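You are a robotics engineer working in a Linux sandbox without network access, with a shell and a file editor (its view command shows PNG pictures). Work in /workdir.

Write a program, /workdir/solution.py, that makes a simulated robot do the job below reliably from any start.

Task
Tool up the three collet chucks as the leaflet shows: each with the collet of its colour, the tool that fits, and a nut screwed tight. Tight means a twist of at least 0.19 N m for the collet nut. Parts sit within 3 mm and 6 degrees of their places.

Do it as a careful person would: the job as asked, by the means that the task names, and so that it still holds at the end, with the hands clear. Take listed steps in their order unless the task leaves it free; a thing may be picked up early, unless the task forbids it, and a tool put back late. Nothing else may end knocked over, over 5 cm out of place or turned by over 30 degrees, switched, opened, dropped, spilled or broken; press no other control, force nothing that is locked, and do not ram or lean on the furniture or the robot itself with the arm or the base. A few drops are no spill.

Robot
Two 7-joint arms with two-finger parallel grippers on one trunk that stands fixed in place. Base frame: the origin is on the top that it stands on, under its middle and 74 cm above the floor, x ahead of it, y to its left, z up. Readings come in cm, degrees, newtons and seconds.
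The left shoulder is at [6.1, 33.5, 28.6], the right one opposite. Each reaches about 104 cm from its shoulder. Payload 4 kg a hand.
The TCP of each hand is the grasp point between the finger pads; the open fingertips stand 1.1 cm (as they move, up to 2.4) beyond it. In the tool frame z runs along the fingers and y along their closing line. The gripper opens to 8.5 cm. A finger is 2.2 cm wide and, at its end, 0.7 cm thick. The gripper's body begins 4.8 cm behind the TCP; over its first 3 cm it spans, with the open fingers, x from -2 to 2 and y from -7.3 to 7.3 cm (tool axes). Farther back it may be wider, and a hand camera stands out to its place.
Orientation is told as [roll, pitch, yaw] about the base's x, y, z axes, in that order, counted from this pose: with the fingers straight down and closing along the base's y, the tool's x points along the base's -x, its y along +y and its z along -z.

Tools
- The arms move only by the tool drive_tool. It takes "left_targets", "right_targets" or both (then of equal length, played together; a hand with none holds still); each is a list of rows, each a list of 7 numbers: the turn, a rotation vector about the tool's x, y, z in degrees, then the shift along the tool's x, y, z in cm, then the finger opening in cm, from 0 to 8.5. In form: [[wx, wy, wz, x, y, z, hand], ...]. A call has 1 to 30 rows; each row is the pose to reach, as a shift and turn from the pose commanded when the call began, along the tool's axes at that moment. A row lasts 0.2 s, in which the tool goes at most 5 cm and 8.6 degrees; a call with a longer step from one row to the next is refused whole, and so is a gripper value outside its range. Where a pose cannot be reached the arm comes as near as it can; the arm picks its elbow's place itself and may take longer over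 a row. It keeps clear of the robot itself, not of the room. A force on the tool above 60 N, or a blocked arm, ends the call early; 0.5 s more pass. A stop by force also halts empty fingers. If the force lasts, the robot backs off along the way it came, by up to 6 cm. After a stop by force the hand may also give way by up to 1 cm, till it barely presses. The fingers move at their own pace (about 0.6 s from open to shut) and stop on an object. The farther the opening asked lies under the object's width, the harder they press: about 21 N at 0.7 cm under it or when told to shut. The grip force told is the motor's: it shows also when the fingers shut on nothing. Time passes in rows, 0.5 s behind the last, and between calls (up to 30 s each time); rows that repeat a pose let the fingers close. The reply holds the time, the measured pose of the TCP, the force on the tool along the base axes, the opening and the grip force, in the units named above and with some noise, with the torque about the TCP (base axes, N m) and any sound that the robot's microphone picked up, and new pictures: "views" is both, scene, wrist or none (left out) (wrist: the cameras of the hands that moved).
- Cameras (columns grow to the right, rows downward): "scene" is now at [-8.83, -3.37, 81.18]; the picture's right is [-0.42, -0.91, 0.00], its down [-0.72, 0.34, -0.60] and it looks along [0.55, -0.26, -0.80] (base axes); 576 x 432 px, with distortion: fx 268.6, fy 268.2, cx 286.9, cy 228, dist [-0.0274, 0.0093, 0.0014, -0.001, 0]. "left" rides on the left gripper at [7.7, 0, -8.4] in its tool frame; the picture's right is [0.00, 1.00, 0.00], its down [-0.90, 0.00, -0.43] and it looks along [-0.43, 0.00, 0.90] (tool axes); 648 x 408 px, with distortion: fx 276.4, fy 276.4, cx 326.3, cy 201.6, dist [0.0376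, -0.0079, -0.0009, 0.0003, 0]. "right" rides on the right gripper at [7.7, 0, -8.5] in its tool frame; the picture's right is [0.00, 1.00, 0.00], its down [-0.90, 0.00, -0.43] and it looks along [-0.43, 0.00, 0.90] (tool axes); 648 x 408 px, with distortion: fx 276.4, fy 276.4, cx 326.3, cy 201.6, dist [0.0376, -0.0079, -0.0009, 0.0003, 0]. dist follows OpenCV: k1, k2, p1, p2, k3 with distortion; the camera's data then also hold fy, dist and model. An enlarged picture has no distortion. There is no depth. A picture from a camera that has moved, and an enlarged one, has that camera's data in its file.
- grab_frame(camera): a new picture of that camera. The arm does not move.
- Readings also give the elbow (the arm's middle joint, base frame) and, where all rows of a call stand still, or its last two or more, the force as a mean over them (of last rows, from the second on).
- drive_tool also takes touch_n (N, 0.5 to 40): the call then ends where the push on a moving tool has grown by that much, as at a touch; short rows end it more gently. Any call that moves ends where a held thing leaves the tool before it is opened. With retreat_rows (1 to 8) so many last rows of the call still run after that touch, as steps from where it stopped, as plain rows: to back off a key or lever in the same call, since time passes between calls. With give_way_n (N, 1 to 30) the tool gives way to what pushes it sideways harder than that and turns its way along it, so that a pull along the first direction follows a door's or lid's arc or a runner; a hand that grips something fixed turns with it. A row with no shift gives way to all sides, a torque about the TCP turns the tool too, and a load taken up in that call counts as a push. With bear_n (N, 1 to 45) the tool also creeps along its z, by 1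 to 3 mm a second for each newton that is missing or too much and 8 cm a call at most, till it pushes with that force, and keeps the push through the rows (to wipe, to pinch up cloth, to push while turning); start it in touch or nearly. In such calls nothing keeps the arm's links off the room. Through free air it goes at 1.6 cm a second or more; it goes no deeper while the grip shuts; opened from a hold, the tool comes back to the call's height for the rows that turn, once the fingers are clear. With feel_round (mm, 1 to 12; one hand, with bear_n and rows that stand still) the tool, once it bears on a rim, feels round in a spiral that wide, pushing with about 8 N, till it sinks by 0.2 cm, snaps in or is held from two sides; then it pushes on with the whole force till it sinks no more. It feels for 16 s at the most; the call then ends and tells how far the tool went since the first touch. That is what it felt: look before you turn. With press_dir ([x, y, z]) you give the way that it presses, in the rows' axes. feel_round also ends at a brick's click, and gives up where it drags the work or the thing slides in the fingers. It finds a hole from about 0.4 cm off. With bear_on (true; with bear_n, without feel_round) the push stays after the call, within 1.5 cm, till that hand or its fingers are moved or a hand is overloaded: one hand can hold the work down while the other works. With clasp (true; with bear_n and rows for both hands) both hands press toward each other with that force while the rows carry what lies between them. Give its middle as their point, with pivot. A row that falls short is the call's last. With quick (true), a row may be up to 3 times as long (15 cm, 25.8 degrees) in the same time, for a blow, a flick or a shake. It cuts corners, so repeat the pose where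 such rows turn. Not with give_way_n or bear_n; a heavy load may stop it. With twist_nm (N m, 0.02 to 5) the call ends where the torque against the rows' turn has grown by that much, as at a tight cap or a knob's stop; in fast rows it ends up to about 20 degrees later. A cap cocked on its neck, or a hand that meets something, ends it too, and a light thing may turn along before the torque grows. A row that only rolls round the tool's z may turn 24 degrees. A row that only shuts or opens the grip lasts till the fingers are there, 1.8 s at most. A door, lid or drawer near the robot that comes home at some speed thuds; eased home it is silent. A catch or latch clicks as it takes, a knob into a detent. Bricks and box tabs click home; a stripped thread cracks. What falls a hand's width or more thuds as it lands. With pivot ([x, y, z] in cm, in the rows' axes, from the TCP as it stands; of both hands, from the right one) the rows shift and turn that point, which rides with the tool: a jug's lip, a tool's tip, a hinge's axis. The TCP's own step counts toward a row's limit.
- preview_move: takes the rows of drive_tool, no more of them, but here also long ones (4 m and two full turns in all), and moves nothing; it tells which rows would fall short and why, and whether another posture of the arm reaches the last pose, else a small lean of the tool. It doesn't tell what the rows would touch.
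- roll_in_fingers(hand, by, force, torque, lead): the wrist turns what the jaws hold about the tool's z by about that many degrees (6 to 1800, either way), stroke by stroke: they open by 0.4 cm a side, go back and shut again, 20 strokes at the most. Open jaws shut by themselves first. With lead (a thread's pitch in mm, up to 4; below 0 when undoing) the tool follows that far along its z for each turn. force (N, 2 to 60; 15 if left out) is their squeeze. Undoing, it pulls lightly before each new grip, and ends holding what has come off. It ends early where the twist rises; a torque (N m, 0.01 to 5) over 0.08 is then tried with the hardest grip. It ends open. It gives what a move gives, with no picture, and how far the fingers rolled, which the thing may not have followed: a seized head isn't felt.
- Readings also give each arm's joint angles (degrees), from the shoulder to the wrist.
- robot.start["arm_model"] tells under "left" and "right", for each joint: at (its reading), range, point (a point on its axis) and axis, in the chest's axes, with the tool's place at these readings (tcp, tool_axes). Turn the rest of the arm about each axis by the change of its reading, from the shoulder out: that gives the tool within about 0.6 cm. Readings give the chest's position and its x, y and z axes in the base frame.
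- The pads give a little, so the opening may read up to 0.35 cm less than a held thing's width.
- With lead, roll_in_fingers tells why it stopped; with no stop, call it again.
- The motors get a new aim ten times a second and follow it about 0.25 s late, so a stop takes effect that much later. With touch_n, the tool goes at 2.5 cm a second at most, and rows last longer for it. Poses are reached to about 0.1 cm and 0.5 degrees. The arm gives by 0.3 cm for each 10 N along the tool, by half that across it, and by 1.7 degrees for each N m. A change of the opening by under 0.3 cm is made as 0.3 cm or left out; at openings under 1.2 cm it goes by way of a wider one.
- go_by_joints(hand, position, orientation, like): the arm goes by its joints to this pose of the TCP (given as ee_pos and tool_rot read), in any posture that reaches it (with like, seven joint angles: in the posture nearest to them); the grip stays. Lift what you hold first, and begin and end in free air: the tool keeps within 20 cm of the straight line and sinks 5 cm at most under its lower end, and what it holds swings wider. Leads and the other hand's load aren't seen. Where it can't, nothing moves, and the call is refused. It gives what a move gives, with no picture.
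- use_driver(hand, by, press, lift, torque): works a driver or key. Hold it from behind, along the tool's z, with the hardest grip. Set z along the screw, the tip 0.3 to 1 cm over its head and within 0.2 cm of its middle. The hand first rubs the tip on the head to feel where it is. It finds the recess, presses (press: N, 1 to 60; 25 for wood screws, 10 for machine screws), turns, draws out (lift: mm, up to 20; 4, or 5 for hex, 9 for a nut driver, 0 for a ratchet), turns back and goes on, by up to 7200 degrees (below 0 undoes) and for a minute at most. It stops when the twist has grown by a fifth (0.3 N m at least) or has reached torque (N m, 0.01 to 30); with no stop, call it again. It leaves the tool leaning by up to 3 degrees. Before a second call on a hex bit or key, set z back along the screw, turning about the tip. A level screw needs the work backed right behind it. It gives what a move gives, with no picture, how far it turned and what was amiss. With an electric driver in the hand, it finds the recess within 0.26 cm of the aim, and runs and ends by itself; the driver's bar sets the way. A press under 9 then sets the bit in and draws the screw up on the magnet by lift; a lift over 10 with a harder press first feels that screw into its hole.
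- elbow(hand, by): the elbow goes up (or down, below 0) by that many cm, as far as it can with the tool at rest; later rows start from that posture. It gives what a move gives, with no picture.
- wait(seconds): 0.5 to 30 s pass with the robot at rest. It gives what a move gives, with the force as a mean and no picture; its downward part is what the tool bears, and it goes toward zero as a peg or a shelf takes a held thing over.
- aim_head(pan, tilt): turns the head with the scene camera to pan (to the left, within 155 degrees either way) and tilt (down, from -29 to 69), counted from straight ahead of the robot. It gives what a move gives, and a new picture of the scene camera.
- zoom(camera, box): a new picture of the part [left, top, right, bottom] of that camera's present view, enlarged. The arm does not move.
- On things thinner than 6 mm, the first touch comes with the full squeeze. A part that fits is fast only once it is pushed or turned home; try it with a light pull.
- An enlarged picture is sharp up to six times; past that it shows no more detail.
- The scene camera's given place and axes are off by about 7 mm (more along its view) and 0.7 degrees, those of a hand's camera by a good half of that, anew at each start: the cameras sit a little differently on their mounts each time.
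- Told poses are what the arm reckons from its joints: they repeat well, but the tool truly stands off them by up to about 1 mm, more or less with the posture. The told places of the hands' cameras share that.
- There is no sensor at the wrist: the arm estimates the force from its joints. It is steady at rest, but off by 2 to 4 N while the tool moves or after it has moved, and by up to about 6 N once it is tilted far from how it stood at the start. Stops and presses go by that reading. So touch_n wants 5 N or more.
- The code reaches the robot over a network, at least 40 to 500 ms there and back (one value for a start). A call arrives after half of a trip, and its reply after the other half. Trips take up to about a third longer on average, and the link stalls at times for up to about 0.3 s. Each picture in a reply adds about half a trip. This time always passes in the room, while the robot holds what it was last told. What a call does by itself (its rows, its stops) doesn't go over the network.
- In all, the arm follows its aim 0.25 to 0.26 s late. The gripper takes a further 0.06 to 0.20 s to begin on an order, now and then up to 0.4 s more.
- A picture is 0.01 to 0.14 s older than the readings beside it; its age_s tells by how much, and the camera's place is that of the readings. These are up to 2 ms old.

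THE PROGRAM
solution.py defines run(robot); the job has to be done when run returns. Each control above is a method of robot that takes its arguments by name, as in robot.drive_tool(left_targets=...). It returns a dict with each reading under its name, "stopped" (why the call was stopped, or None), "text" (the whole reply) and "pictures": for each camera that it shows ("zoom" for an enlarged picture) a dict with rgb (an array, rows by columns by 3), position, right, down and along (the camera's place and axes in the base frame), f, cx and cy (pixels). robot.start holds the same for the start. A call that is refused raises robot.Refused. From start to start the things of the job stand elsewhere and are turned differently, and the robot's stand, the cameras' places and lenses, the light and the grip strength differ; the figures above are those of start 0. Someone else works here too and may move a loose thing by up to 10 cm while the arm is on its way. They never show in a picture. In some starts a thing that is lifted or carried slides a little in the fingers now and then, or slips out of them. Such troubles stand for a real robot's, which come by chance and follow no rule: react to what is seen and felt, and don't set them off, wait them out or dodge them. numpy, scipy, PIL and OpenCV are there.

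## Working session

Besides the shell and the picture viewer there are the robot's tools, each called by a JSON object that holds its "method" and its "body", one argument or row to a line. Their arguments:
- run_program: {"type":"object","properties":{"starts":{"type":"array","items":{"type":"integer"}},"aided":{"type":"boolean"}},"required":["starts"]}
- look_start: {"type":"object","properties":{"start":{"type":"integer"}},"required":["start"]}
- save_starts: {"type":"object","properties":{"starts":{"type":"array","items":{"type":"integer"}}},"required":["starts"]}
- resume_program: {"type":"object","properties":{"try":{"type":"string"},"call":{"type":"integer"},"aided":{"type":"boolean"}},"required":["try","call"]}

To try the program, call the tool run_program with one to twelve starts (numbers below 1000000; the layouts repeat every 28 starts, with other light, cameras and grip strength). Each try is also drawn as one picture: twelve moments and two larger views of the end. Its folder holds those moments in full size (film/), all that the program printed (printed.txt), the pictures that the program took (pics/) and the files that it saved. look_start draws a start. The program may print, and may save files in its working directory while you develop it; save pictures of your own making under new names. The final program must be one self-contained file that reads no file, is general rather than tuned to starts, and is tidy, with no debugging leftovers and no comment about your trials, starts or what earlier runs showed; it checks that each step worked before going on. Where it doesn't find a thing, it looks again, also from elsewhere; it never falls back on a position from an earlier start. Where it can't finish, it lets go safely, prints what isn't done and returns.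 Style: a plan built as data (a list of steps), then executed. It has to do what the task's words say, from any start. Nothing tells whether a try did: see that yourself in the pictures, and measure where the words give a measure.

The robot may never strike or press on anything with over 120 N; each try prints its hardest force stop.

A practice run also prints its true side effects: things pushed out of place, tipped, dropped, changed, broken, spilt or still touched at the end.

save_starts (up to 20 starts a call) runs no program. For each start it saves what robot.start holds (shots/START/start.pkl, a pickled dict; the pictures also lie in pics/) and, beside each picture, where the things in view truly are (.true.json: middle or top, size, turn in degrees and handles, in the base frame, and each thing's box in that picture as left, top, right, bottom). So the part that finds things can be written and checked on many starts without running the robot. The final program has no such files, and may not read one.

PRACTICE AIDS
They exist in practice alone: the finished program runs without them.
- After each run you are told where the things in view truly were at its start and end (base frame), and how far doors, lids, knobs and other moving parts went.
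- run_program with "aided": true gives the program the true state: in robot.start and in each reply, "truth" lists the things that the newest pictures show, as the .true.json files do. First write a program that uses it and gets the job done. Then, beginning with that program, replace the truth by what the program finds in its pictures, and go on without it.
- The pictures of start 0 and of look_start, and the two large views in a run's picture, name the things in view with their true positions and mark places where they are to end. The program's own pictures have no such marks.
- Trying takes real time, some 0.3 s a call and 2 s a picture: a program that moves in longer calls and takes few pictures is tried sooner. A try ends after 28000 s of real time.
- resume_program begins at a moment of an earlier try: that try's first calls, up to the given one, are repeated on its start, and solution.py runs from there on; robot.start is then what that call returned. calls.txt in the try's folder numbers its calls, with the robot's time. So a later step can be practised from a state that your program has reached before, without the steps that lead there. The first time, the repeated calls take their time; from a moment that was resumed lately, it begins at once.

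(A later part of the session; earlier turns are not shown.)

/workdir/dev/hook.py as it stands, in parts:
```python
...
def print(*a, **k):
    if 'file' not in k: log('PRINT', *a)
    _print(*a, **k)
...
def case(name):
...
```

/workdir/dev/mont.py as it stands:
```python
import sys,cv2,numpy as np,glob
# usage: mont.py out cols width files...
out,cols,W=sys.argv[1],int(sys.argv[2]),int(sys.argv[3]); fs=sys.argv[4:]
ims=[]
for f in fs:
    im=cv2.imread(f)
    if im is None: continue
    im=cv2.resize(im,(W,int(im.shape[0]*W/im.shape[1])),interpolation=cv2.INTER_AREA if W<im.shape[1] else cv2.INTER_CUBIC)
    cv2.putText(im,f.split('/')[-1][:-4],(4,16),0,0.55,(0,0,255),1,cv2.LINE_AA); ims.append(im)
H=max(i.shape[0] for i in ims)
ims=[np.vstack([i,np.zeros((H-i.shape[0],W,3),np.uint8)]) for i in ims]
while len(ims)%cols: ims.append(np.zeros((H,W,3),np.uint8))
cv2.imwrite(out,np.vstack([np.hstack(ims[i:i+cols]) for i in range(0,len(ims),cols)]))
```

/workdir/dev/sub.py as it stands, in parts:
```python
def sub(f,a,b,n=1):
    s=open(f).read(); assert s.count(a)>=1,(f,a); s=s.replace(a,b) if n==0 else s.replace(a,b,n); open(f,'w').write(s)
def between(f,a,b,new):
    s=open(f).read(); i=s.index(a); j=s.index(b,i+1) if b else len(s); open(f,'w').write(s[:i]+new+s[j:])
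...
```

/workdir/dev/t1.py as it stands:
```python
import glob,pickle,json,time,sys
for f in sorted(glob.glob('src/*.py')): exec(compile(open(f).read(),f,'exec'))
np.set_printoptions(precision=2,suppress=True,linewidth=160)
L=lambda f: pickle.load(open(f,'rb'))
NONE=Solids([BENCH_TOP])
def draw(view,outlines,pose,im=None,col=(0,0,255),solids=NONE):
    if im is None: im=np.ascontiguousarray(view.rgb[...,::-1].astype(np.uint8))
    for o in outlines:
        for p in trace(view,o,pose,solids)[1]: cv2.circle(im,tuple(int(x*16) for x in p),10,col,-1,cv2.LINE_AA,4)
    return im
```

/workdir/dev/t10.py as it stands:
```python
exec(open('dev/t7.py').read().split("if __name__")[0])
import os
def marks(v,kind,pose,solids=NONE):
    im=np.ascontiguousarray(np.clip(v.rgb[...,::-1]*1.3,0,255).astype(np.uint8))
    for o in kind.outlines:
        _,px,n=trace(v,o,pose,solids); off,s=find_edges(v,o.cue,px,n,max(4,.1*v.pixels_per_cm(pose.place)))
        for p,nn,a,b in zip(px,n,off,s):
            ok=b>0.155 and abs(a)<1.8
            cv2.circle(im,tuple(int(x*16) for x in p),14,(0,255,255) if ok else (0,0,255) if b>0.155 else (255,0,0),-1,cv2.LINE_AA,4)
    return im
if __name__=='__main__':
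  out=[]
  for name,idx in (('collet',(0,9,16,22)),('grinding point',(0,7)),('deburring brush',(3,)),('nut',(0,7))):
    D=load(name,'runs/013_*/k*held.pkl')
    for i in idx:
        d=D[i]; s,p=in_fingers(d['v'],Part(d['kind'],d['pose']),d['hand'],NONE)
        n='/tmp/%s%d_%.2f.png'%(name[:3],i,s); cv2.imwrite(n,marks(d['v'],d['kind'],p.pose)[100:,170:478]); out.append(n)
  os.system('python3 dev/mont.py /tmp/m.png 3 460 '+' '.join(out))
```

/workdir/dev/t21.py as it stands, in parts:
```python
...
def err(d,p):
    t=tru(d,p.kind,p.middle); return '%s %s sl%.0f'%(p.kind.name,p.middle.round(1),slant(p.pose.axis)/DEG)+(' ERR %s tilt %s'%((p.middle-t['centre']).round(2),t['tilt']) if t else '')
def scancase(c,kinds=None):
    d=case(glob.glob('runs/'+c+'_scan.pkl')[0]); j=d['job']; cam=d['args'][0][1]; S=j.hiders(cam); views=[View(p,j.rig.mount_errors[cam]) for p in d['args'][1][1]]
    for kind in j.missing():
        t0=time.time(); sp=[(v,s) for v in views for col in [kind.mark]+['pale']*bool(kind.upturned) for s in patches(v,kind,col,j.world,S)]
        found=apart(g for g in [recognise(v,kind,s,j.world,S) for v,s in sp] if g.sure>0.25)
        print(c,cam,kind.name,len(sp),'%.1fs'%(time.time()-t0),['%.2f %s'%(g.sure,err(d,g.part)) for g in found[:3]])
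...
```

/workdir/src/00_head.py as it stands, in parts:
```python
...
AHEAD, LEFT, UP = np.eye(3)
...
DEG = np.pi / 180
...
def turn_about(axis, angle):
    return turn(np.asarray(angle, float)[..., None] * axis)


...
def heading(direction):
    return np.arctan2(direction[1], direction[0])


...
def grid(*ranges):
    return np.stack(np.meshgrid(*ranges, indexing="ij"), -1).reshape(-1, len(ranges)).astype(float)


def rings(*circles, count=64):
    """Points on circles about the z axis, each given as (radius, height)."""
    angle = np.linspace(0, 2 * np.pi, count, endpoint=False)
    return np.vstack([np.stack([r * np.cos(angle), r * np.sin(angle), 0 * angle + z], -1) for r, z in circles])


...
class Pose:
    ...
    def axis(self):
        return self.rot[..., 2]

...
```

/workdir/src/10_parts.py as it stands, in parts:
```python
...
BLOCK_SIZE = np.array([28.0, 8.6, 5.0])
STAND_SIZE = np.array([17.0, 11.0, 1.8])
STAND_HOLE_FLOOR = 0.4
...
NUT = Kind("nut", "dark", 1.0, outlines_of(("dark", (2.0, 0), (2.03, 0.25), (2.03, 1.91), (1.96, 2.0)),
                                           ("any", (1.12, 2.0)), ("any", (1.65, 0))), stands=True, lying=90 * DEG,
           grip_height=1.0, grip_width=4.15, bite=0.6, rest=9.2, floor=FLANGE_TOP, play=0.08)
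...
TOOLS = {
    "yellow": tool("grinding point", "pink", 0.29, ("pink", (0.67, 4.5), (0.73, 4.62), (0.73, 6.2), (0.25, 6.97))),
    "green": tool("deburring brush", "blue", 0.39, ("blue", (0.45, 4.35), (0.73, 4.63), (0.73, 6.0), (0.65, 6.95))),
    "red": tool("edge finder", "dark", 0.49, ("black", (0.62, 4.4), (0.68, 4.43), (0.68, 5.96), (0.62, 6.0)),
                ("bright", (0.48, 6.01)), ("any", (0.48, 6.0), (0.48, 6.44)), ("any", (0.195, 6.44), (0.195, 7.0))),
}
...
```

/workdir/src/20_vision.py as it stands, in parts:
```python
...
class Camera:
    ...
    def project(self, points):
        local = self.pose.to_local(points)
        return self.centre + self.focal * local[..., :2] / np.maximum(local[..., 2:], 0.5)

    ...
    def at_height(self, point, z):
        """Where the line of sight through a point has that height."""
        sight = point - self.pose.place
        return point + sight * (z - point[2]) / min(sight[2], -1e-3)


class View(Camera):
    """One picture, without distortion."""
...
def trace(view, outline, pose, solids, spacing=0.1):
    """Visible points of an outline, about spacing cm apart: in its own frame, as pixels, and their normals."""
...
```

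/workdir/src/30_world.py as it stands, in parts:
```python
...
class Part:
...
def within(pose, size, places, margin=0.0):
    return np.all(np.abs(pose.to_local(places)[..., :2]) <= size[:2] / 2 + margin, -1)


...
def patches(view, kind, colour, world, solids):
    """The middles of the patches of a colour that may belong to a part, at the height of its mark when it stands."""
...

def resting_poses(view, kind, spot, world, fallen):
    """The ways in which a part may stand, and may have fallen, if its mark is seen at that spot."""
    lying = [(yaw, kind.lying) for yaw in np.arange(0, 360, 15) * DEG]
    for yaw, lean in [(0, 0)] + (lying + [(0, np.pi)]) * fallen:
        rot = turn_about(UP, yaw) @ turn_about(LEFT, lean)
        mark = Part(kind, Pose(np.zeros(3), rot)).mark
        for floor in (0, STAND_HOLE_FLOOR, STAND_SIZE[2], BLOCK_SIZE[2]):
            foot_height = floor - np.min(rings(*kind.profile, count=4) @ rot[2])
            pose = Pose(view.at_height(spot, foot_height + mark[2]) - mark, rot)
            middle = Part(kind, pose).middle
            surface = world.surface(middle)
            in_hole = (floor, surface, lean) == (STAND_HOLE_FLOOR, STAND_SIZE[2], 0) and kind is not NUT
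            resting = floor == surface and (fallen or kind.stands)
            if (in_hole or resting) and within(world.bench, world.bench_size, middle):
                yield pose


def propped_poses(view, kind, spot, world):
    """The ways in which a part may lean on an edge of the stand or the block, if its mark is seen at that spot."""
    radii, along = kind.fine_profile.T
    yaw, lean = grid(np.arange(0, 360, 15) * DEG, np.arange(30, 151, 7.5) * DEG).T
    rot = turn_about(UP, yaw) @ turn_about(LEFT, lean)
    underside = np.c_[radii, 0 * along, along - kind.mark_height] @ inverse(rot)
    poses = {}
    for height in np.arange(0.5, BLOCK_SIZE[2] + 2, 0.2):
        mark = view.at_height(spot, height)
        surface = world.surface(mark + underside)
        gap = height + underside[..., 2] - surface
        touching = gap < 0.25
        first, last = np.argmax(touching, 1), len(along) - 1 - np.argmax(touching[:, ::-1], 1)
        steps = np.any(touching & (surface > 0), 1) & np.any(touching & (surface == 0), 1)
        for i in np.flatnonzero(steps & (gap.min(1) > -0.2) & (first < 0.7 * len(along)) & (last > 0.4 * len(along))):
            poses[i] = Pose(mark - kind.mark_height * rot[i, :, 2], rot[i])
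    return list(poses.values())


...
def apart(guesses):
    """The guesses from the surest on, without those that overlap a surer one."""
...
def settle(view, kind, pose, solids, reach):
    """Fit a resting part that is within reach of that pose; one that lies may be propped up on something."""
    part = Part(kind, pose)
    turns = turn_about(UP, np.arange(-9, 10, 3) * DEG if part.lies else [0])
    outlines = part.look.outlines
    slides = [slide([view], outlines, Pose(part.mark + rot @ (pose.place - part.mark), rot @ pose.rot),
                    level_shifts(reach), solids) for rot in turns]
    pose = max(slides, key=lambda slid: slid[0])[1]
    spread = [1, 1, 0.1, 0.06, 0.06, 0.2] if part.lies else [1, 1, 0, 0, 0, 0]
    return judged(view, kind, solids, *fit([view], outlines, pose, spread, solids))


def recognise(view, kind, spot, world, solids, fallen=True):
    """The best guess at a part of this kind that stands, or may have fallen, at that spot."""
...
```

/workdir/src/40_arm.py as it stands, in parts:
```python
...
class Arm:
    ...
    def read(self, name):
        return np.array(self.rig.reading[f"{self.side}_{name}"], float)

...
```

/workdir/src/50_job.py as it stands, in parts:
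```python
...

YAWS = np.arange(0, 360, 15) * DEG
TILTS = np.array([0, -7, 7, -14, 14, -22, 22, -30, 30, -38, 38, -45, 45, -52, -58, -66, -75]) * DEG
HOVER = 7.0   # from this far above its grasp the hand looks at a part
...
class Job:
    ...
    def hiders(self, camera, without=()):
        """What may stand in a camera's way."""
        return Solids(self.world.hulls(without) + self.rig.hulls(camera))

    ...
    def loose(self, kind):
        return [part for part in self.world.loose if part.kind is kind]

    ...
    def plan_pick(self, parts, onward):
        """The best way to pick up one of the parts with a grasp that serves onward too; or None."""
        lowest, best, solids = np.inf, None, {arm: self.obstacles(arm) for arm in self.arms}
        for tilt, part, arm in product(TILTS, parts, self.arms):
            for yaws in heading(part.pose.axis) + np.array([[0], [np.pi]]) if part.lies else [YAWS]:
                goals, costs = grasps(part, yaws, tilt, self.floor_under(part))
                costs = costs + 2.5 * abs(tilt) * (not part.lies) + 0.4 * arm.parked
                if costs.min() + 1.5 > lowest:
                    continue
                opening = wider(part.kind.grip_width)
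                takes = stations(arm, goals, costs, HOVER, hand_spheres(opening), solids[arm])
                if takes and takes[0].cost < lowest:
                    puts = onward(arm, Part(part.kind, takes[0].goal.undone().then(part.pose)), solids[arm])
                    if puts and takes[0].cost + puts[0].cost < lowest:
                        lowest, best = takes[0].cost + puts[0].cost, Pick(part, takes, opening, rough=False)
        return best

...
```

```bash
cd /workdir; cat src/10_parts.py; ls runs/021_start14/o4[2-5]* runs/021_start14/o66*; sed -n '/^\[42[0-9] /p' runs/021_start14/log.txt | cut -c1-220
```

```text
# ------------------------------------------------------------------------------- the parts

# An outline is the edge of the convex hull of its points. The cue names the picture in which the
# inside is brighter than the outside. Where the thing's own body hides it, it is not looked for.
Outline = namedtuple("Outline", "points cue body", defaults=(None,))


def outlines_of(*pieces):
    """The outlines of a body of revolution; each piece is a cue and then pairs of radius and height."""
    body = Solids([hull(rings(*profile, count=16)) for _, *profile in pieces if len(profile) > 1])
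    return [Outline(rings(*profile), cue, body) for cue, *profile in pieces]


FLANGE_TOP = 6.77
RIM_HEIGHT = 9.4
CAP_HEIGHT = 10.6
THREAD_LEAD_MM = 1.5

BLOCK_SIZE = np.array([28.0, 8.6, 5.0])
STAND_SIZE = np.array([17.0, 11.0, 1.8])
STAND_HOLE_FLOOR = 0.4
LEAFLET_WIDTH, LEAFLET_DEPTH, LEAFLET_HEIGHT, LEAFLET_LEAN = 42.0, 19.3, 26.5, 15.0
LEAFLET_SHAPE = np.array([[x, y, z] for x in (-LEAFLET_WIDTH / 2, LEAFLET_WIDTH / 2) for y, z in (
    (0, 0), (0, 0.5), (LEAFLET_LEAN - 0.2, LEAFLET_HEIGHT), (LEAFLET_LEAN + 0.2, LEAFLET_HEIGHT), (LEAFLET_DEPTH, 0))])

# A chuck's place is the middle of the top of its dark flange.
CHUCK_ROW = grid([-9.5, 0, 9.5], [0], [FLANGE_TOP])
NOSE_PROFILE = ((1.62, 0), (1.62, RIM_HEIGHT - FLANGE_TOP))
FLANGE_PROFILE = ((2.19, 0), (2.29, -0.17), (2.29, -1.5), (2.25, BLOCK_SIZE[2] - FLANGE_TOP))
FLANGE = outlines_of(("dark", *FLANGE_PROFILE), ("any", *NOSE_PROFILE))[0]
BAND = rings((1.62, 0.38))


@dataclass(frozen=True, eq=False)
class Kind:
    """A body of revolution; heights count from its foot."""
    name: str
    mark: str           # the colour by which it is found ...
    mark_height: float  # ... and where that is
    outlines: list      # the first is that of the coloured piece
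    stands: bool        # whether it can stand on its ends
    lying: float        # slant of its axis when it lies on its side
    grip_height: float
    grip_width: float
    bite: float         # how far the fingertips reach past the grip height
    rest: float         # height of its foot when it has been set into a chuck
    floor: float        # what the fingertips stay above when they put it there
    play: float         # how far off the chuck's axis it may go in
    upturned: object = None  # the same kind with another mark, if the usual one is hidden when it is upside down

    @cached_property
    def profile(self):
        points = np.vstack([outline.points for outline in self.outlines])
        return np.unique(np.c_[norm(points[:, :2]), points[:, 2]].round(2), axis=0)

    @cached_property
    def fine_profile(self):
        heights = np.linspace(0, self.length, int(self.length / 0.25))
        return np.c_[np.interp(heights, *self.profile[np.argsort(self.profile[:, 1])].T[::-1]), heights]

    @property
    def radius(self):
        return self.profile[:, 0].max()

    @property
    def length(self):
        return self.profile[:, 1].max()


def collet(colour, bore_radius):
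    cap = (colour, (0.964, 2.8), (0.964, 3.18), (0.82, 3.4))
    cone = ("any", (0.89, 0), (1.255, 2.55), (1.255, 2.74), (0.964, 2.8))
    kind = Kind(f"{colour} collet", colour, 3.1, outlines_of(cap, cone), stands=True, lying=82 * DEG,
                grip_height=2.6, grip_width=2.5, bite=0.8, rest=7.2, floor=RIM_HEIGHT, play=0.15)
    foot = outlines_of(("any", (0.81, 0), (0.895, 0.085)), ("black", (bore_radius, 0)), cone, cap)
    return replace(kind, upturned=replace(kind, mark="pale", mark_height=0.0, outlines=foot))


def tool(name, mark, shank_radius, head, *nose):
    shank = ("any", (shank_radius - 0.04, 0), (shank_radius, 0.04), (shank_radius, 4.5))
    radius = max(head[1:])[0]
    return Kind(name, mark, 5.4, outlines_of(head, shank, *nose), stands=False,
                lying=np.pi / 2 - (radius - shank_radius) / 4.6,
                grip_height=5.25, grip_width=2 * radius, bite=0.7, rest=6.6, floor=CAP_HEIGHT, play=0.05)


# A nut is set on the start of the thread, and goes down to NUT_SEAT when it is screwed on.
NUT = Kind("nut", "dark", 1.0, outlines_of(("dark", (2.0, 0), (2.03, 0.25), (2.03, 1.91), (1.96, 2.0)),
                                           ("any", (1.12, 2.0)), ("any", (1.65, 0))), stands=True, lying=90 * DEG,
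           grip_height=1.0, grip_width=4.15, bite=0.6, rest=9.2, floor=FLANGE_TOP, play=0.08)
NUT_SEAT = 8.6

# What the leaflet shows: by the colour of the chuck, its collet and the tool whose shank fits that.
COLLETS = {"yellow": collet("yellow", 0.3), "green": collet("green", 0.4), "red": collet("red", 0.5)}
TOOLS = {
    "yellow": tool("grinding point", "pink", 0.29, ("pink", (0.67, 4.5), (0.73, 4.62), (0.73, 6.2), (0.25, 6.97))),
    "green": tool("deburring brush", "blue", 0.39, ("blue", (0.45, 4.35), (0.73, 4.63), (0.73, 6.0), (0.65, 6.95))),
    "red": tool("edge finder", "dark", 0.49, ("black", (0.62, 4.4), (0.68, 4.43), (0.68, 5.96), (0.62, 6.0)),
                ("bright", (0.48, 6.01)), ("any", (0.48, 6.0), (0.48, 6.44)), ("any", (0.195, 6.44), (0.195, 7.0))),
}
KINDS = [*COLLETS.values(), *TOOLS.values(), NUT]


runs/021_start14/o421_look.jpg
runs/021_start14/o425_grip.jpg
runs/021_start14/o429_insp.jpg
runs/021_start14/o430_insp.jpg
runs/021_start14/o431_insp.jpg
runs/021_start14/o449_look.jpg
runs/021_start14/o452_insp.jpg
runs/021_start14/o453_insp.jpg
runs/021_start14/o454_insp.jpg
runs/021_start14/o663_look.jpg
runs/021_start14/o665_look.jpg
runs/021_start14/o669_grip.jpg
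[420 770s]    go_by r [24.52, -7.33, 14.38] [-0.1, 0.0, 15.1] w 3.0 F [1.4, -0.5, 1.4] T -0.08 q [ 50  16  -5 124   2  41 139] 
[420 770s] AT cost 2.1 cpu 0.1
[421 770s] LOOK True edge finder [24.67 -7.05  3.9 ] sl0.0 ERR [ 0.17 -0.05  0.  ] tilt 0 sure 0.88
[422 772s]    drive r [24.68, -7.07, 14.4] [-0.1, 0.1, 15.0] w 3.0 F [0.2, -0.6, 0.5] T -0.06 q [ 50  16  -5 123   2  41 139] 
[422 772s]   GL r [0.15 0.28 0.01] [ 0.01 -0.02  0.01] [-0.12  0.07  0.  ]
[423 777s]    drive r [24.69, -7.02, 7.37] [0.3, 0.0, 15.0] w 3.0 F [0.5, 0.3, 0.2] T 0.04 q [ 51  26  -4 128   3  26 138] 
[423 777s]   GL r [-0.01  0.02 -7.01] [ 0.02  0.03 -0.02] [ 0.29  0.08 -0.  ]
[425 779s]    drive r [24.7, -7.01, 7.38] [0.3, 0.0, 15.0] w 1.4 F [0.6, 0.3, 0.4] T 0.04 q [ 51  26  -4 128   3  26 138] 
[425 779s] GRIP True edge finder [24.67 -7.05  3.9 ] sl0.0 ERR [ 0.17 -0.05  0.  ] tilt 0 sure 0.89 [ 0.04 -0.    6.98]
[426 781s]    drive r [24.69, -7.01, 12.65] [0.3, 0.0, 15.0] w 0.0 F [0.5, 0.3, -1.7] T -0.11 q [ 52  18  -3 125   1  37 140] ['stopped in row 9 (right hand): the held thing left the tool; the commanded pose is now the m
[426 781s]   INHAND edge finder true-believed [-0.19 -0.28  5.27] dz -5.27 tilt 10 vs 0
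[426 781s] PRINT put the edge finder into the red chuck: the edge finder slipped out of the fingers
[427 784s]    go_by r [48.56, -16.85, 39.93] [9.1, -10.6, -19.5] w 0.0 F [0.0, -0.3, -0.2] T -0.1 q [ 20   9   0  81   0  76 141] 
[428 787s]    go_by r [39.15, -39.95, 68.13] [19.1, -21.2, -55.4] w 0.0 F [0.5, -0.2, 0.2] T -0.27 q [  2  -1  14  39   0 114 140] 
[429 787s] CHUCK scene yellow [ 48.53 -10.19   6.77]
[429 787s] INSPECT scene yellow None sure 0.13
```

```bash
cd /workdir/runs/021_start14; python3 ../../dev/mont.py /tmp/m.jpg 3 1500 o421_look.jpg o449_look.jpg o515_look.jpg o608_look.jpg o663_look.jpg o669_grip.jpg; grep -h "tilt" /workdir/runs/0{15,21}_*/log.txt | grep -E "SCAN|LOOK" | grep -E "(point|brush|finder) \[[-0-9. ]+ 3\.9 ?\]" | grep -oE "(point|brush|finder)[^']*tilt [0-9]+" | awk '{print $1, $NF}' | sort | uniq -c
```

```text
      1 brush 86
     60 finder 0
      7 finder 10
      2 finder 8
      4 point 91
```

View /tmp/m.jpg

```text
read_image /tmp/m.jpg failed: ret.returncode=1, ret.stderr=b'convert: the picture is 4500x1902 pixels; each side may be at most 4096\n'
```

```bash
cd /workdir/runs/021_start14; python3 ../../dev/mont.py /tmp/m.jpg 3 480 o421_look.jpg o449_look.jpg o515_look.jpg o608_look.jpg o663_look.jpg o669_grip.jpg
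```

```text
(no output)
```

View /tmp/m.jpg

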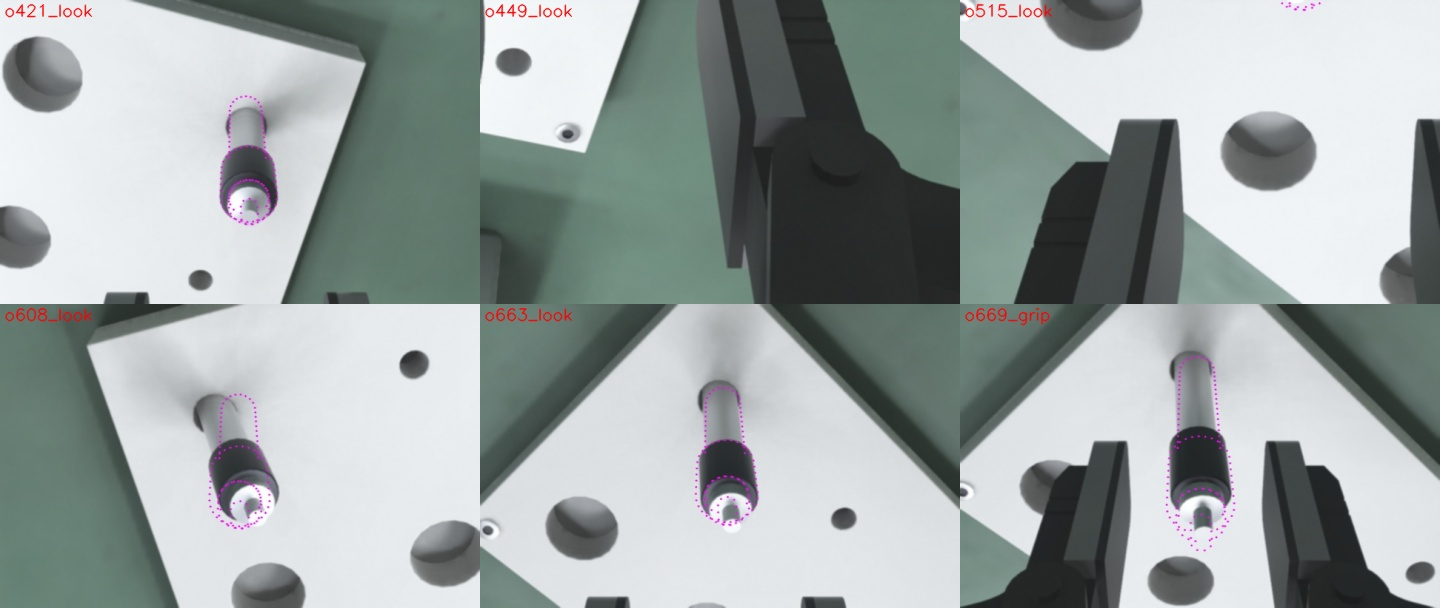

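```bash
cd /workdir; cat dev/t0.py dev/t21.py dev/sub.py; grep -h "tilt" /workdir/runs/0{1,2}*/log.txt | grep -E "SCAN|LOOK" | grep -oE "collet \[[-0-9. ]+ 2\.1 ?\][^']*tilt [0-9]+" | awk '{print $1, $NF}' | sort | uniq -c; grep -E "LOOK.*finder.*tilt 8" runs/0*/log.txt | cut -c1-150
```

```text
exec(open('dev/t1.py').read())
import os
def pic(f):
    d=json.load(open(f[:-4]+'.json')); d['rgb']=cv2.imread(f)[...,::-1].copy(); return d
class Fake:
    def __init__(s,st): s.start=st
def truth(s):
    T=[]
    for c in ('scene','left','right'): T+=json.load(open(f'shots/{s%28}/pics/000_{c}.true.json'))['things']
    return list({(t['name'],tuple(t['centre'])):t for t in T}.values())
exec('def marks'+open('dev/t10.py').read().split('def marks')[1].split('if __name__')[0])
def std_world():
    w=World(); w.bench=upright(58,0); w.bench_size=np.array([140.,130]); w.block=upright(58,-10); w.stand=upright(30,-10); w.leaflet=upright(70,13); w.doubt=.8; return w
def crop(v,im,p,cm=6):
    h=int(cm*v.pixels_per_cm(p)); c=v.project(p).astype(int); return cv2.copyMakeBorder(im,h,h,h,h,cv2.BORDER_CONSTANT)[c[1]:c[1]+2*h,c[0]:c[0]+2*h]
exec('def load'+open('dev/t7.py').read().split('def load')[1].split('if __name__')[0])
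KN={k.name:k for k in KINDS}
_Pp=lambda p: p and Pose(*p)
_Qq=lambda q: q and Part(KN[q[0]],Pose(*q[1]))
def restore(job,st):
    w,g=job.world,job.rig
    for n,p in st['poses'].items(): setattr(w,n,_Pp(p))
    w.bench_size,w.doubt=st['size'],st['doubt']; w.chucks=[Chuck(c,p,[_Qq(q) for q in ps]) for c,p,ps in st['chucks']]
    w.loose=[_Qq(q) for q in st['loose']]; job.disproved=[_Qq(q) for q in st['disproved']]; job.last_seen=st['last_seen']
    g.reading=st['read']; g.mast,g.head,g.mount_errors=st['mast'],st['head'],st['errs']; g.wide['scene']=dict(g.wide['scene'],**st['scene'])
    for a,h,p,o in zip(job.arms,st['held'],st['parked'],st['opening']): a.held,a.parked,a.opening=_Qq(h),p,o
    return job
_starts={}
def case(f):
    d=L(f); s=int(f.split('start')[1].split('/')[0])%28
    if s not in _starts: _starts[s]=L(f'shots/{s}/start.pkl')
    d['job']=restore(Job(Fake(_starts[s])),d['state']); return d
def tru(d,kind,near=None):
    m=[t for t in (d['now'] if any(t['name'].endswith(kind.name) for t in d['now']) else d['truth']) if t['name'].endswith(kind.name)]
    return min(m,key=lambda t:norm(np.array(t['centre'])-near)) if m and near is not None else m[0] if m else None
exec(open('dev/t0.py').read())
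import time
def err(d,p):
    t=tru(d,p.kind,p.middle); return '%s %s sl%.0f'%(p.kind.name,p.middle.round(1),slant(p.pose.axis)/DEG)+(' ERR %s tilt %s'%((p.middle-t['centre']).round(2),t['tilt']) if t else '')
def scancase(c,kinds=None):
    d=case(glob.glob('runs/'+c+'_scan.pkl')[0]); j=d['job']; cam=d['args'][0][1]; S=j.hiders(cam); views=[View(p,j.rig.mount_errors[cam]) for p in d['args'][1][1]]
    for kind in j.missing():
        t0=time.time(); sp=[(v,s) for v in views for col in [kind.mark]+['pale']*bool(kind.upturned) for s in patches(v,kind,col,j.world,S)]
        found=apart(g for g in [recognise(v,kind,s,j.world,S) for v,s in sp] if g.sure>0.25)
        print(c,cam,kind.name,len(sp),'%.1fs'%(time.time()-t0),['%.2f %s'%(g.sure,err(d,g.part)) for g in found[:3]])
def lookcase(c):
    d=case(glob.glob('runs/'+c+'_look_again.pkl')[0]); j=d['job']; side=d['args'][0][1]; part=j.world.loose[d['args'][1][2]]
    v=View(d['pics'][0][1],j.rig.mount_errors[side]); S=j.hiders(side,without=[part]); t0=time.time()
    g=recognise(v,part.kind,part.mark,j.world,S); print(c,'%.2f'%g.sure,g.part and err(d,g.part),len(propped_poses(v,part.kind,part.mark,j.world)),'%.1fs'%(time.time()-t0))
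if __name__=='__main__':
    for c in ('016_start16/c146','016_start16/c149','016_start16/c153','016_start18/c136','016_start18/c138','016_start18/c145','016_start21/c296'): scancase(c)
    for c in ('016_start21/c302','016_start21/c305'): lookcase(c)
def sub(f,a,b,n=1):
    s=open(f).read(); assert s.count(a)>=1,(f,a); s=s.replace(a,b) if n==0 else s.replace(a,b,n); open(f,'w').write(s)
def between(f,a,b,new):
    s=open(f).read(); i=s.index(a); j=s.index(b,i+1) if b else len(s); open(f,'w').write(s[:i]+new+s[j:])
H='src/00_head.py'; PA='src/10_parts.py'; V='src/20_vision.py'; W='src/30_world.py'; J='src/50_job.py'; A='src/40_arm.py'; P='src/60_plan.py'
      1 collet 0
runs/016_start19/log.txt:[251 454s] LOOK True edge finder [ 55.17 -32.33   0.62] sl86.7 ERR [-0.03 -0.03 -0.08] tilt 87 sure 0.89
runs/021_start16/log.txt:[301 581s] LOOK True edge finder [17.5  -6.17  2.44] sl86.4 ERR [0.   0.03 0.04] tilt 87 sure 0.98
runs/021_start21/log.txt:[285 543s] LOOK True edge finder [23.95 -7.12  3.9 ] sl0.0 ERR [-0.25 -0.02  0.  ] tilt 8 sure 0.60
runs/021_start21/log.txt:[317 619s] LOOK True edge finder [71.59 12.6   0.58] sl87.2 ERR [-0.01  0.1  -0.12] tilt 87 sure 1.04
runs/021_start21/log.txt:[333 663s] LOOK True edge finder [34.03  8.23  0.72] sl91.2 ERR [0.03 0.13 0.02] tilt 87 sure 0.79
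runs/021_start21/log.txt:[335 678s] LOOK True edge finder [34.    8.22  0.6 ] sl87.1 ERR [-0.    0.12 -0.1 ] tilt 87 sure 0.93
runs/021_start26/log.txt:[294 539s] LOOK True edge finder [43.96  3.98  0.54] sl86.8 ERR [ 0.06  0.08 -0.16] tilt 87 sure 0.69
runs/021_start26/log.txt:[318 588s] LOOK True edge finder [42.89  4.45  0.49] sl84.1 ERR [-0.01  0.05 -0.21] tilt 87 sure 0.60
```

```bash
cd /workdir; cat src/20_vision.py | sed -n 95,215p
```

```text
                "is pink": lambda: (ramp(over_red, -0.18, -0.3) * ramp(over_red, -0.9, -0.7)
                                    * ramp(over_blue, 0.12, 0.02)),
                "is blue": lambda: ramp(cool, 0.22, 0.34) * ramp(over_blue, -0.05, -0.13)}[name]()

    def sample(self, name, pixels):
        """A layer at pixels of any shape: the nearest value for many, interpolated for few."""
        layer = self.layer(name)
        if not 0 < pixels.size < 40000:
            column, row = np.moveaxis(np.clip(np.rint(pixels), 0, self.size - 1).astype(np.int32), -1, 0)
            return layer[row, column]
        values = cv2.remap(layer, pixels.reshape(1, -1, 2).astype(np.float32), None, cv2.INTER_LINEAR,
                           borderMode=cv2.BORDER_REPLICATE)
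        return values.reshape(pixels.shape[:-1] + layer.shape[2:])

    def silhouette(self, points):
        """The convex hull of points in the picture: its corners' indices and pixels, its sides' normals."""
        pixels = self.project(points)
        index = cv2.convexHull(pixels.astype(np.float32), returnPoints=False)[:, 0]
        corners = pixels[index]
        side = np.roll(corners, -1, 0) - corners
        normals = unit(np.stack([side[:, 1], -side[:, 0]], -1))
        return index, corners, normals * np.sign(np.sum(normals * (corners - corners.mean(0))))


def trace(view, outline, pose, solids, spacing=0.1):
    """Visible points of an outline, about spacing cm apart: in its own frame, as pixels, and their normals."""
    index, corners, normals = view.silhouette(pose.to_world(outline.points))
    length = norm(np.roll(corners, -1, 0) - corners)
    ends = np.cumsum(length)
    count = int(np.clip(ends[-1] / view.pixels_per_cm(pose.to_world(outline.points[0])) / spacing, 4, 200))
    along = (np.arange(count) + 0.5) / count * ends[-1]
    side = np.searchsorted(ends, along)
    share = ((ends[side] - along) / np.maximum(length[side], 1e-9))[:, None]
    points = share * outline.points[index][side] + (1 - share) * outline.points[np.roll(index, -1)][side]
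    pixels = view.project(pose.to_world(points))
    visible = view.shows(pixels, 3) & ~solids.hide(view.pose.place, pose.to_world(points))
    if outline.body:
        visible &= ~outline.body.hide(pose.to_local(view.pose.place), points)
    return points[visible], pixels[visible], normals[side][visible]


def contrast(view, cue, pixels, normals, gap):
    """How much the cue falls across an edge, from gap pixels inside to gap pixels outside."""
    step = view.sample(cue, pixels - gap * normals) - view.sample(cue, pixels + gap * normals)
    return 0.6 * np.tanh(norm(step[..., :3])) + np.maximum(step[..., 3], 0) if cue == "any" else step


def find_edges(view, cue, pixels, normals, reach):
    """Along each normal, the offset of the clearest edge within reach, and its strength."""
    offsets = np.linspace(-reach, reach, 25)
    places = pixels[:, None] + offsets[:, None] * normals[:, None]
    strength = contrast(view, cue, places, normals[:, None], max(1.5, reach / 8))
    rows = np.arange(len(pixels))
    peak = (strength[:, 1:-1] >= strength[:, :-2]) & (strength[:, 1:-1] > strength[:, 2:])
    rank = peak * np.tanh(2 * strength[:, 1:-1]) * (1 - 0.5 * np.abs(offsets[1:-1]) / reach)
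    best = 1 + np.argmax(rank, 1)
    before, top, after = (strength[rows, best + k] for k in (-1, 0, 1))
    between = np.clip(0.5 * (before - after) / np.minimum(before - 2 * top + after, -1e-6), -1, 1)
    return offsets[best] + between * (offsets[1] - offsets[0]), np.where(rank.max(1) > 0, top, 0)


def slide(views, outlines, pose, shifts, solids, gap=0.12):
    """The best of the shifts for laying the outlines on edges: the length (cm) that it explains, and the pose."""
    middle, spacing = pose.to_world(outlines[0].points.mean(0)), 0.2
    score = np.zeros(len(shifts))
    for view, outline in product(views, outlines):
        moves = view.project(middle + shifts) - view.project(middle)
        _, pixels, normals = trace(view, outline, pose, solids, spacing)
        step = contrast(view, outline.cue, pixels + moves[:, None], normals, max(1.5, gap * view.pixels_per_cm(middle)))
        score += np.sum(np.tanh(1.5 * step) - 0.2, 1) * spacing
    return score.max(), pose.shifted(shifts[np.argmax(score)])


def level_shifts(reach, step=0.12):
    steps = np.arange(-reach, reach + step / 2, step)
    shifts = grid(steps, steps, [0])
    return shifts[norm(shifts) <= reach + step / 2]


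def fit(views, outlines, pose, spread, solids, reach=0.25, axes=np.eye(3)):
    """Lay outlines on the pictures' edges, which are sought up to reach (cm) away.

    spread tells how far the pose may be off: three shifts along the axes and three turns about them.
    Returns the pose and, for each outline, how many of its points were found and how many are visible.
    """
    spread = np.asarray(spread, float)
    pivot = outlines[0].points.mean(0)
    first, change = pose, np.zeros(6)

    def moved(by):
        shift, spin = (by * spread).reshape(2, 3) @ axes.T
        rot = turn(spin) @ first.rot
        return Pose(first.to_world(pivot) + shift - rot @ pivot, rot)

    for narrowing in (1, 0.6, 0.3, 0, 0):
        nudged = [moved(change + 1e-3 * step) for step in np.eye(6)]
        rows = []
        for view, (number, outline) in product(views, enumerate(outlines)):
            window = max(4.0, max(narrowing * reach, 0.1) * view.pixels_per_cm(pose.to_world(pivot)))
            points, pixels, normals = trace(view, outline, pose, solids)
            offset, strength = find_edges(view, outline.cue, pixels, normals, window)
            slopes = np.sum(([view.project(p.to_world(points)) for p in nudged] - pixels) * normals, -1).T / 1e-3
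            rows.append((slopes * 4 / window, offset * 4 / window, ramp(strength, 0.06, 0.25), 0 * offset + number))
        slopes, gaps, weights, owners = map(np.concatenate, zip(*rows))
        step = np.zeros(6)
        for tolerance in (6, 3, 2, 1.5):
            trust = weights / (1 + ((gaps - slopes @ step) / tolerance) ** 2) ** 2 / 6
            step = np.linalg.solve(slopes.T * trust @ slopes + np.eye(6), slopes.T * trust @ gaps - change)
        change = change + step
        pose = moved(change)
    found = (weights > 0.5) & (np.abs(gaps - slopes @ step) < 1.8)
    return pose, *(np.bincount(owners[chosen].astype(int), minlength=len(outlines)) for chosen in (found, ...))


def match_template(view, template, places, facing=None):
    """The score and level pose at which a template's points best meet the colours that they ask for.

    facing is a point that has to lie in front of it, on the side of its -y.
    """
    def best_of(places, yaws):
        scores = np.zeros((len(yaws), len(places)))
```

```bash
cd /workdir; cp -r src /tmp/src_021; python3 - <<'E'
exec(open('dev/sub.py').read())
sub(W,'''    @property
    def lies(self):''','''    @property
    def leans(self):
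        return abs(self.pose.axis[2]) < 0.997

    @property
    def lies(self):''')
between(W,'def resting_poses','def propped_poses','''def resting_poses(view, kind, spot, world, fallen):
    """The ways in which a part may stand, and may have fallen, if its mark is seen at that spot."""
    slanted = [*product(YAWS, [kind.lying]), *product(YAWS[::2], [LEAN_IN_HOLE]), (0, np.pi)]
    for yaw, lean in [(0, 0)] + slanted * fallen:
        rot = turn_about(UP, yaw) @ turn_about(LEFT, lean)
        mark = Part(kind, Pose(np.zeros(3), rot)).mark
        for floor in (0, STAND_HOLE_FLOOR, STAND_SIZE[2], BLOCK_SIZE[2]):
            foot_height = floor - np.min(rings(*kind.profile, count=4) @ rot[2])
            pose = Pose(view.at_height(spot, foot_height + mark[2]) - mark, rot)
            middle = Part(kind, pose).middle
            surface = world.surface(middle)
            in_hole = (floor, surface) == (STAND_HOLE_FLOOR, STAND_SIZE[2]) and lean <= LEAN_IN_HOLE and kind is not NUT
            resting = floor == surface and lean != LEAN_IN_HOLE and (fallen or kind.stands)
            if (in_hole or resting) and within(world.bench, world.bench_size, middle):
                yield pose


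''')
sub(W,'grid(np.arange(0, 360, 15) * DEG, np.arange(30, 151','grid(YAWS, np.arange(30, 151')
sub(W,'if part.lies else [1, 1, 0, 0, 0, 0]','if part.leans else [1, 1, 0, 0, 0, 0]')
sub(PA,'STAND_HOLE_FLOOR = 0.4\n','STAND_HOLE_FLOOR = 0.4\nLEAN_IN_HOLE = 9 * DEG\n')
sub(J,'YAWS = np.arange(0, 360, 15) * DEG\n','')
sub(J,'np.array([[0], [np.pi]]) if part.lies else','np.array([[0], [np.pi]]) if part.leans else')
E
sed -n 1,40p src/00_head.py
```

```text
"""Tool up three collet chucks: collets, then tools, then nuts screwed tight.

Lengths are in cm and angles in radians unless a name says degrees; places are in the base frame.
The head camera maps the bench, the hand cameras are calibrated on the chucks and measure every
part before it is taken, while it is held and after it is placed.
"""
from collections import namedtuple
from dataclasses import dataclass, field, replace
from functools import cached_property
from itertools import permutations, product

import cv2
import numpy as np
from scipy import ndimage
from scipy.optimize import least_squares
from scipy.sparse.csgraph import dijkstra
from scipy.spatial import ConvexHull
from scipy.spatial.transform import Rotation


class Trouble(Exception):
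    """A step did not go as it should; the text tells what was seen or felt."""


class Slipped(Trouble):
    """A held part has left the fingers."""


# ---------------------------------------------------------------------------------- geometry

AHEAD, LEFT, UP = np.eye(3)
FINGERS_DOWN = np.diag([-1.0, 1.0, -1.0])
DEG = np.pi / 180


def norm(v):
    return np.linalg.norm(v, axis=-1)


def unit(v):
```

```bash
cd /workdir; python3 - <<'E'
exec(open('dev/sub.py').read())
sub(H,'DEG = np.pi / 180\n','DEG = np.pi / 180\nYAWS = np.arange(0, 360, 15) * DEG\n')
E
cat > dev/t23.py <<'E'
exec(open('dev/t21.py').read().split("if __name__")[0])
def errl(d,p):
    return err(d,p)+' hd %.0f'%(heading(p.pose.axis)/DEG)
def look2(f):
    d=case(f); j=d['job']; side=d['args'][0][1]; part=j.world.loose[d['args'][1][2]]
    v=View(d['pics'][0][1],j.rig.mount_errors[side]); S=j.hiders(side,without=[part]); t0=time.time()
    a=settle(v,part.kind,part.pose,S,1.6)
    g=recognise(v,part.kind,a.part.mark,j.world,S); print(f[5:22],'settle %.2f'%a.sure,'recog %.2f'%g.sure,g.part and errl(d,g.part),'%.1fs'%(time.time()-t0))
if __name__=='__main__':
    for f in sorted(glob.glob('runs/021_start14/c[456]*_look_again.pkl'))+sorted(glob.glob('runs/021_start21/c28*_look_again.pkl')): look2(f)
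    for c in ('021_start14/c440','021_start14/c508','021_start14/c658','021_start14/c449'): scancase(c)
E
python3 dev/t23.py
```

```text
021_start14/c420_ settle 0.88 recog 0.87 edge finder [24.5 -7.1  3.9] sl8 ERR [-0.02 -0.11  0.01] tilt 0 hd 16 0.4s
021_start14/c443_ settle 0.26 recog 0.91 edge finder [25.  -7.3  4. ] sl11 ERR [ 0.14 -0.12  0.09] tilt 10 hd -28 0.4s
021_start14/c470_ settle 0.00 recog 0.00 edge finder [ 7.1 -2.7  0.6] sl88 ERR [-17.78   4.51  -3.26] tilt 10 hd 21 0.4s
021_start14/c510_ settle 0.30 recog 0.84 edge finder [25.  -7.3  4. ] sl11 ERR [ 0.12 -0.11  0.09] tilt 10 hd -33 0.3s
021_start14/c605_ settle 0.33 recog 0.81 edge finder [25.  -7.1  4. ] sl16 ERR [0.06 0.05 0.08] tilt 10 hd -56 0.4s
021_start14/c662_ settle 0.33 recog 0.85 edge finder [25.  -7.3  4. ] sl11 ERR [ 0.1  -0.1   0.09] tilt 10 hd -33 0.3s
021_start14/c664_ settle 0.49 recog 0.90 edge finder [25.  -7.3  4. ] sl11 ERR [ 0.09 -0.09  0.08] tilt 10 hd -33 0.3s
021_start14/c694_ settle 0.84 recog 0.84 nut [ 68.5 -23.8   1. ] sl0 ERR [ 0.1  -0.23  0.  ] tilt 0 hd 0 0.3s
021_start21/c284_ settle 0.56 recog 0.59 edge finder [24.1 -7.   3.9] sl4 ERR [-0.08  0.06  0.  ] tilt 8 hd -152 0.3s
021_start14/c440 scene edge finder 123 37.3s ['0.95 edge finder [25.  -7.6  3.9] sl5 ERR [ 0.08 -0.36  0.01] tilt 10', '0.93 edge finder [24.5 -7.5  5.3] sl0 ERR [-0.44 -0.28  1.4 ] tilt 10', '0.68 edge finder [24.2 -7.3  5.3] sl180 ERR [-0.74 -0.11  1.4 ] tilt 10']
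021_start14/c508 right edge finder 23 7.7s ['0.94 edge finder [25.9 -7.6  3.9] sl8 ERR [ 1.02 -0.39  0.02] tilt 10', '0.62 edge finder [ 77.1 -28.7   0.7] sl88 ERR [ 52.19 -21.46  -3.24] tilt 10', '0.48 edge finder [ 50.  -11.9   8.5] sl0 ERR [25.06 -4.71  4.6 ] tilt 10']
021_start14/c658 left edge finder 11 3.7s ['0.97 edge finder [55.2  3.6  0.6] sl88 ERR [30.26 10.79 -3.25] tilt 10', '0.95 edge finder [25.1 -7.8  3.9] sl6 ERR [ 0.22 -0.6   0.  ] tilt 10', '0.85 edge finder [52.6 -1.4  3.5] sl0 ERR [27.72  5.76 -0.4 ] tilt 10']Traceback (most recent call last):
  File "/workdir/dev/t23.py", line 11, in <module>
    for c in ('021_start14/c440','021_start14/c508','021_start14/c658','021_start14/c449'): scancase(c)
                                                                                            ~~~~~~~~^^^
  File "<string>", line 6, in scancase
IndexError: list index out of range
```

```bash
cd /workdir; python3 - <<'E'
exec(open('dev/t21.py').read().split("if __name__")[0])
d=case(glob.glob('runs/021_start14/c658_scan.pkl')[0]); j=d['job']; cam='left'; S=j.hiders(cam); v=View(d['args'][1][1][0],j.rig.mount_errors[cam])
im=np.ascontiguousarray(v.rgb[...,::-1].astype(np.uint8))
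for p in ([55.2,3.6,0.6],[52.6,-1.4,3.5],[25.1,-7.8,3.9]): cv2.circle(im,tuple(v.project(np.array(p)).astype(int)),14,(255,0,255),1)
cv2.imwrite('/tmp/m.jpg',cv2.resize(im,None,fx=1.6,fy=1.6))
print([(t['name'],t['centre'],t['tilt']) for t in d['truth']])
E
```

```text
[('yellow collet', [48.5, -10.1, 8.9], 0), ('grinding point', [48.5, -10.1, 10.1], 0), ('green collet', [58.0, -10.0, 8.9], 0), ('deburring brush', [57.9, -9.9, 10.1], 0), ('red collet', [67.5, -10.0, 8.9], 0), ('edge finder', [24.9, -7.2, 3.9], 10), ('collet nut', [88.0, -11.2, 1.0], 0), ('collet nut', [81.8, 0.2, 1.0], 0), ('collet nut', [68.4, -23.6, 1.0], 0), ('leaflet', [61.0, 23.1, 13.3], 0)]
```

View /tmp/m.jpg

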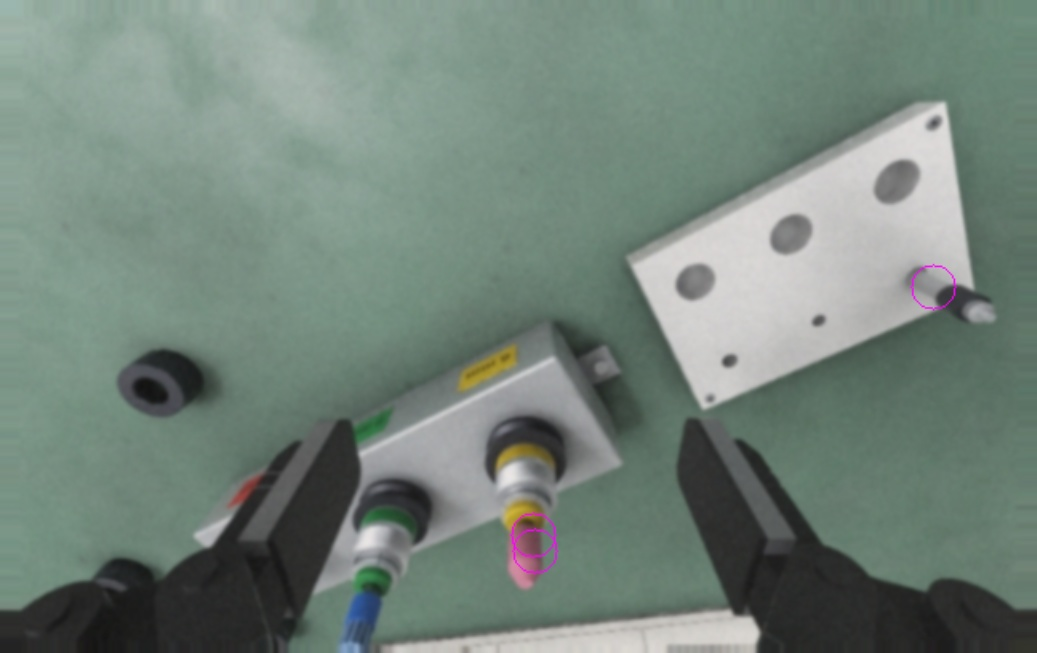

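```bash
cd /workdir; python3 - <<'E'
exec(open('dev/t21.py').read().split("if __name__")[0])
d=case(glob.glob('runs/021_start14/c658_scan.pkl')[0]); j=d['job']; cam='left'; S=j.hiders(cam); v=View(d['args'][1][1][0],j.rig.mount_errors[cam])
kind=TOOLS['red']
found=apart(g for g in [recognise(v,kind,s,j.world,S) for s in patches(v,kind,kind.mark,j.world,S)] if g.sure>0.25)
im=cv2.resize(np.ascontiguousarray(v.rgb[...,::-1].astype(np.uint8)),None,fx=6,fy=6,interpolation=cv2.INTER_CUBIC)
for g in found[:3]:
    print(g.sure,g.part.middle,[len(trace(v,o,g.part.pose,S)[0]) for o in kind.outlines])
    for o in kind.outlines:
        for p in trace(v,o,g.part.pose,S)[1]: cv2.circle(im,tuple(((p+.5)*6).astype(int)),2,(255,0,255),-1)
for c in j.world.chucks:
  for q in c.parts:
    for p in v.project(q.points): cv2.circle(im,tuple(((p+.5)*6).astype(int)),1,(255,255,0),-1)
cv2.imwrite('/tmp/m.jpg',im[1500:2400,1500:2500])
E
sed -n '/^class Solids/,/^def /p' src/00_head.py
```

```text
0.9714285714285714 [55.16  3.59  0.65] [35, 41, 0, 15, 10]
0.945054945054945 [25.12 -7.8   3.9 ] [91, 76, 29, 53, 35]
0.8516666666666667 [52.62 -1.44  3.5 ] [30, 16, 8, 17, 19]
class Solids:
    """Convex bodies, each given by its bounding planes."""

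    def __init__(self, hulls):
        self.planes = np.vstack(hulls).astype(np.float32)
        self.first = np.cumsum([0] + [len(planes) for planes in hulls[:-1]])

    def _heights(self, points):
        return np.asarray(points, np.float32) @ self.planes[:, :3].T + self.planes[:, 3]

    def distances(self, points):
        """From each point to each body; never more than the true distance."""
        return np.maximum.reduceat(self._heights(points), self.first, -1)

    def hide(self, eye, points):
        """Whether a body stands between the eye and each point."""
        at_eye = self._heights(eye)
        fall = at_eye - self._heights(points) - 0.1
        share = at_eye / np.where(np.abs(fall) < 1e-6, 1e-6, fall)
        enter = np.maximum.reduceat(np.where(fall > -1e-6, share, 0), self.first, -1)
        leave = np.minimum.reduceat(np.where(fall > -1e-6, 1, share), self.first, -1)
        return np.any(np.maximum(enter, 0) < np.minimum(leave, 1), -1)
```

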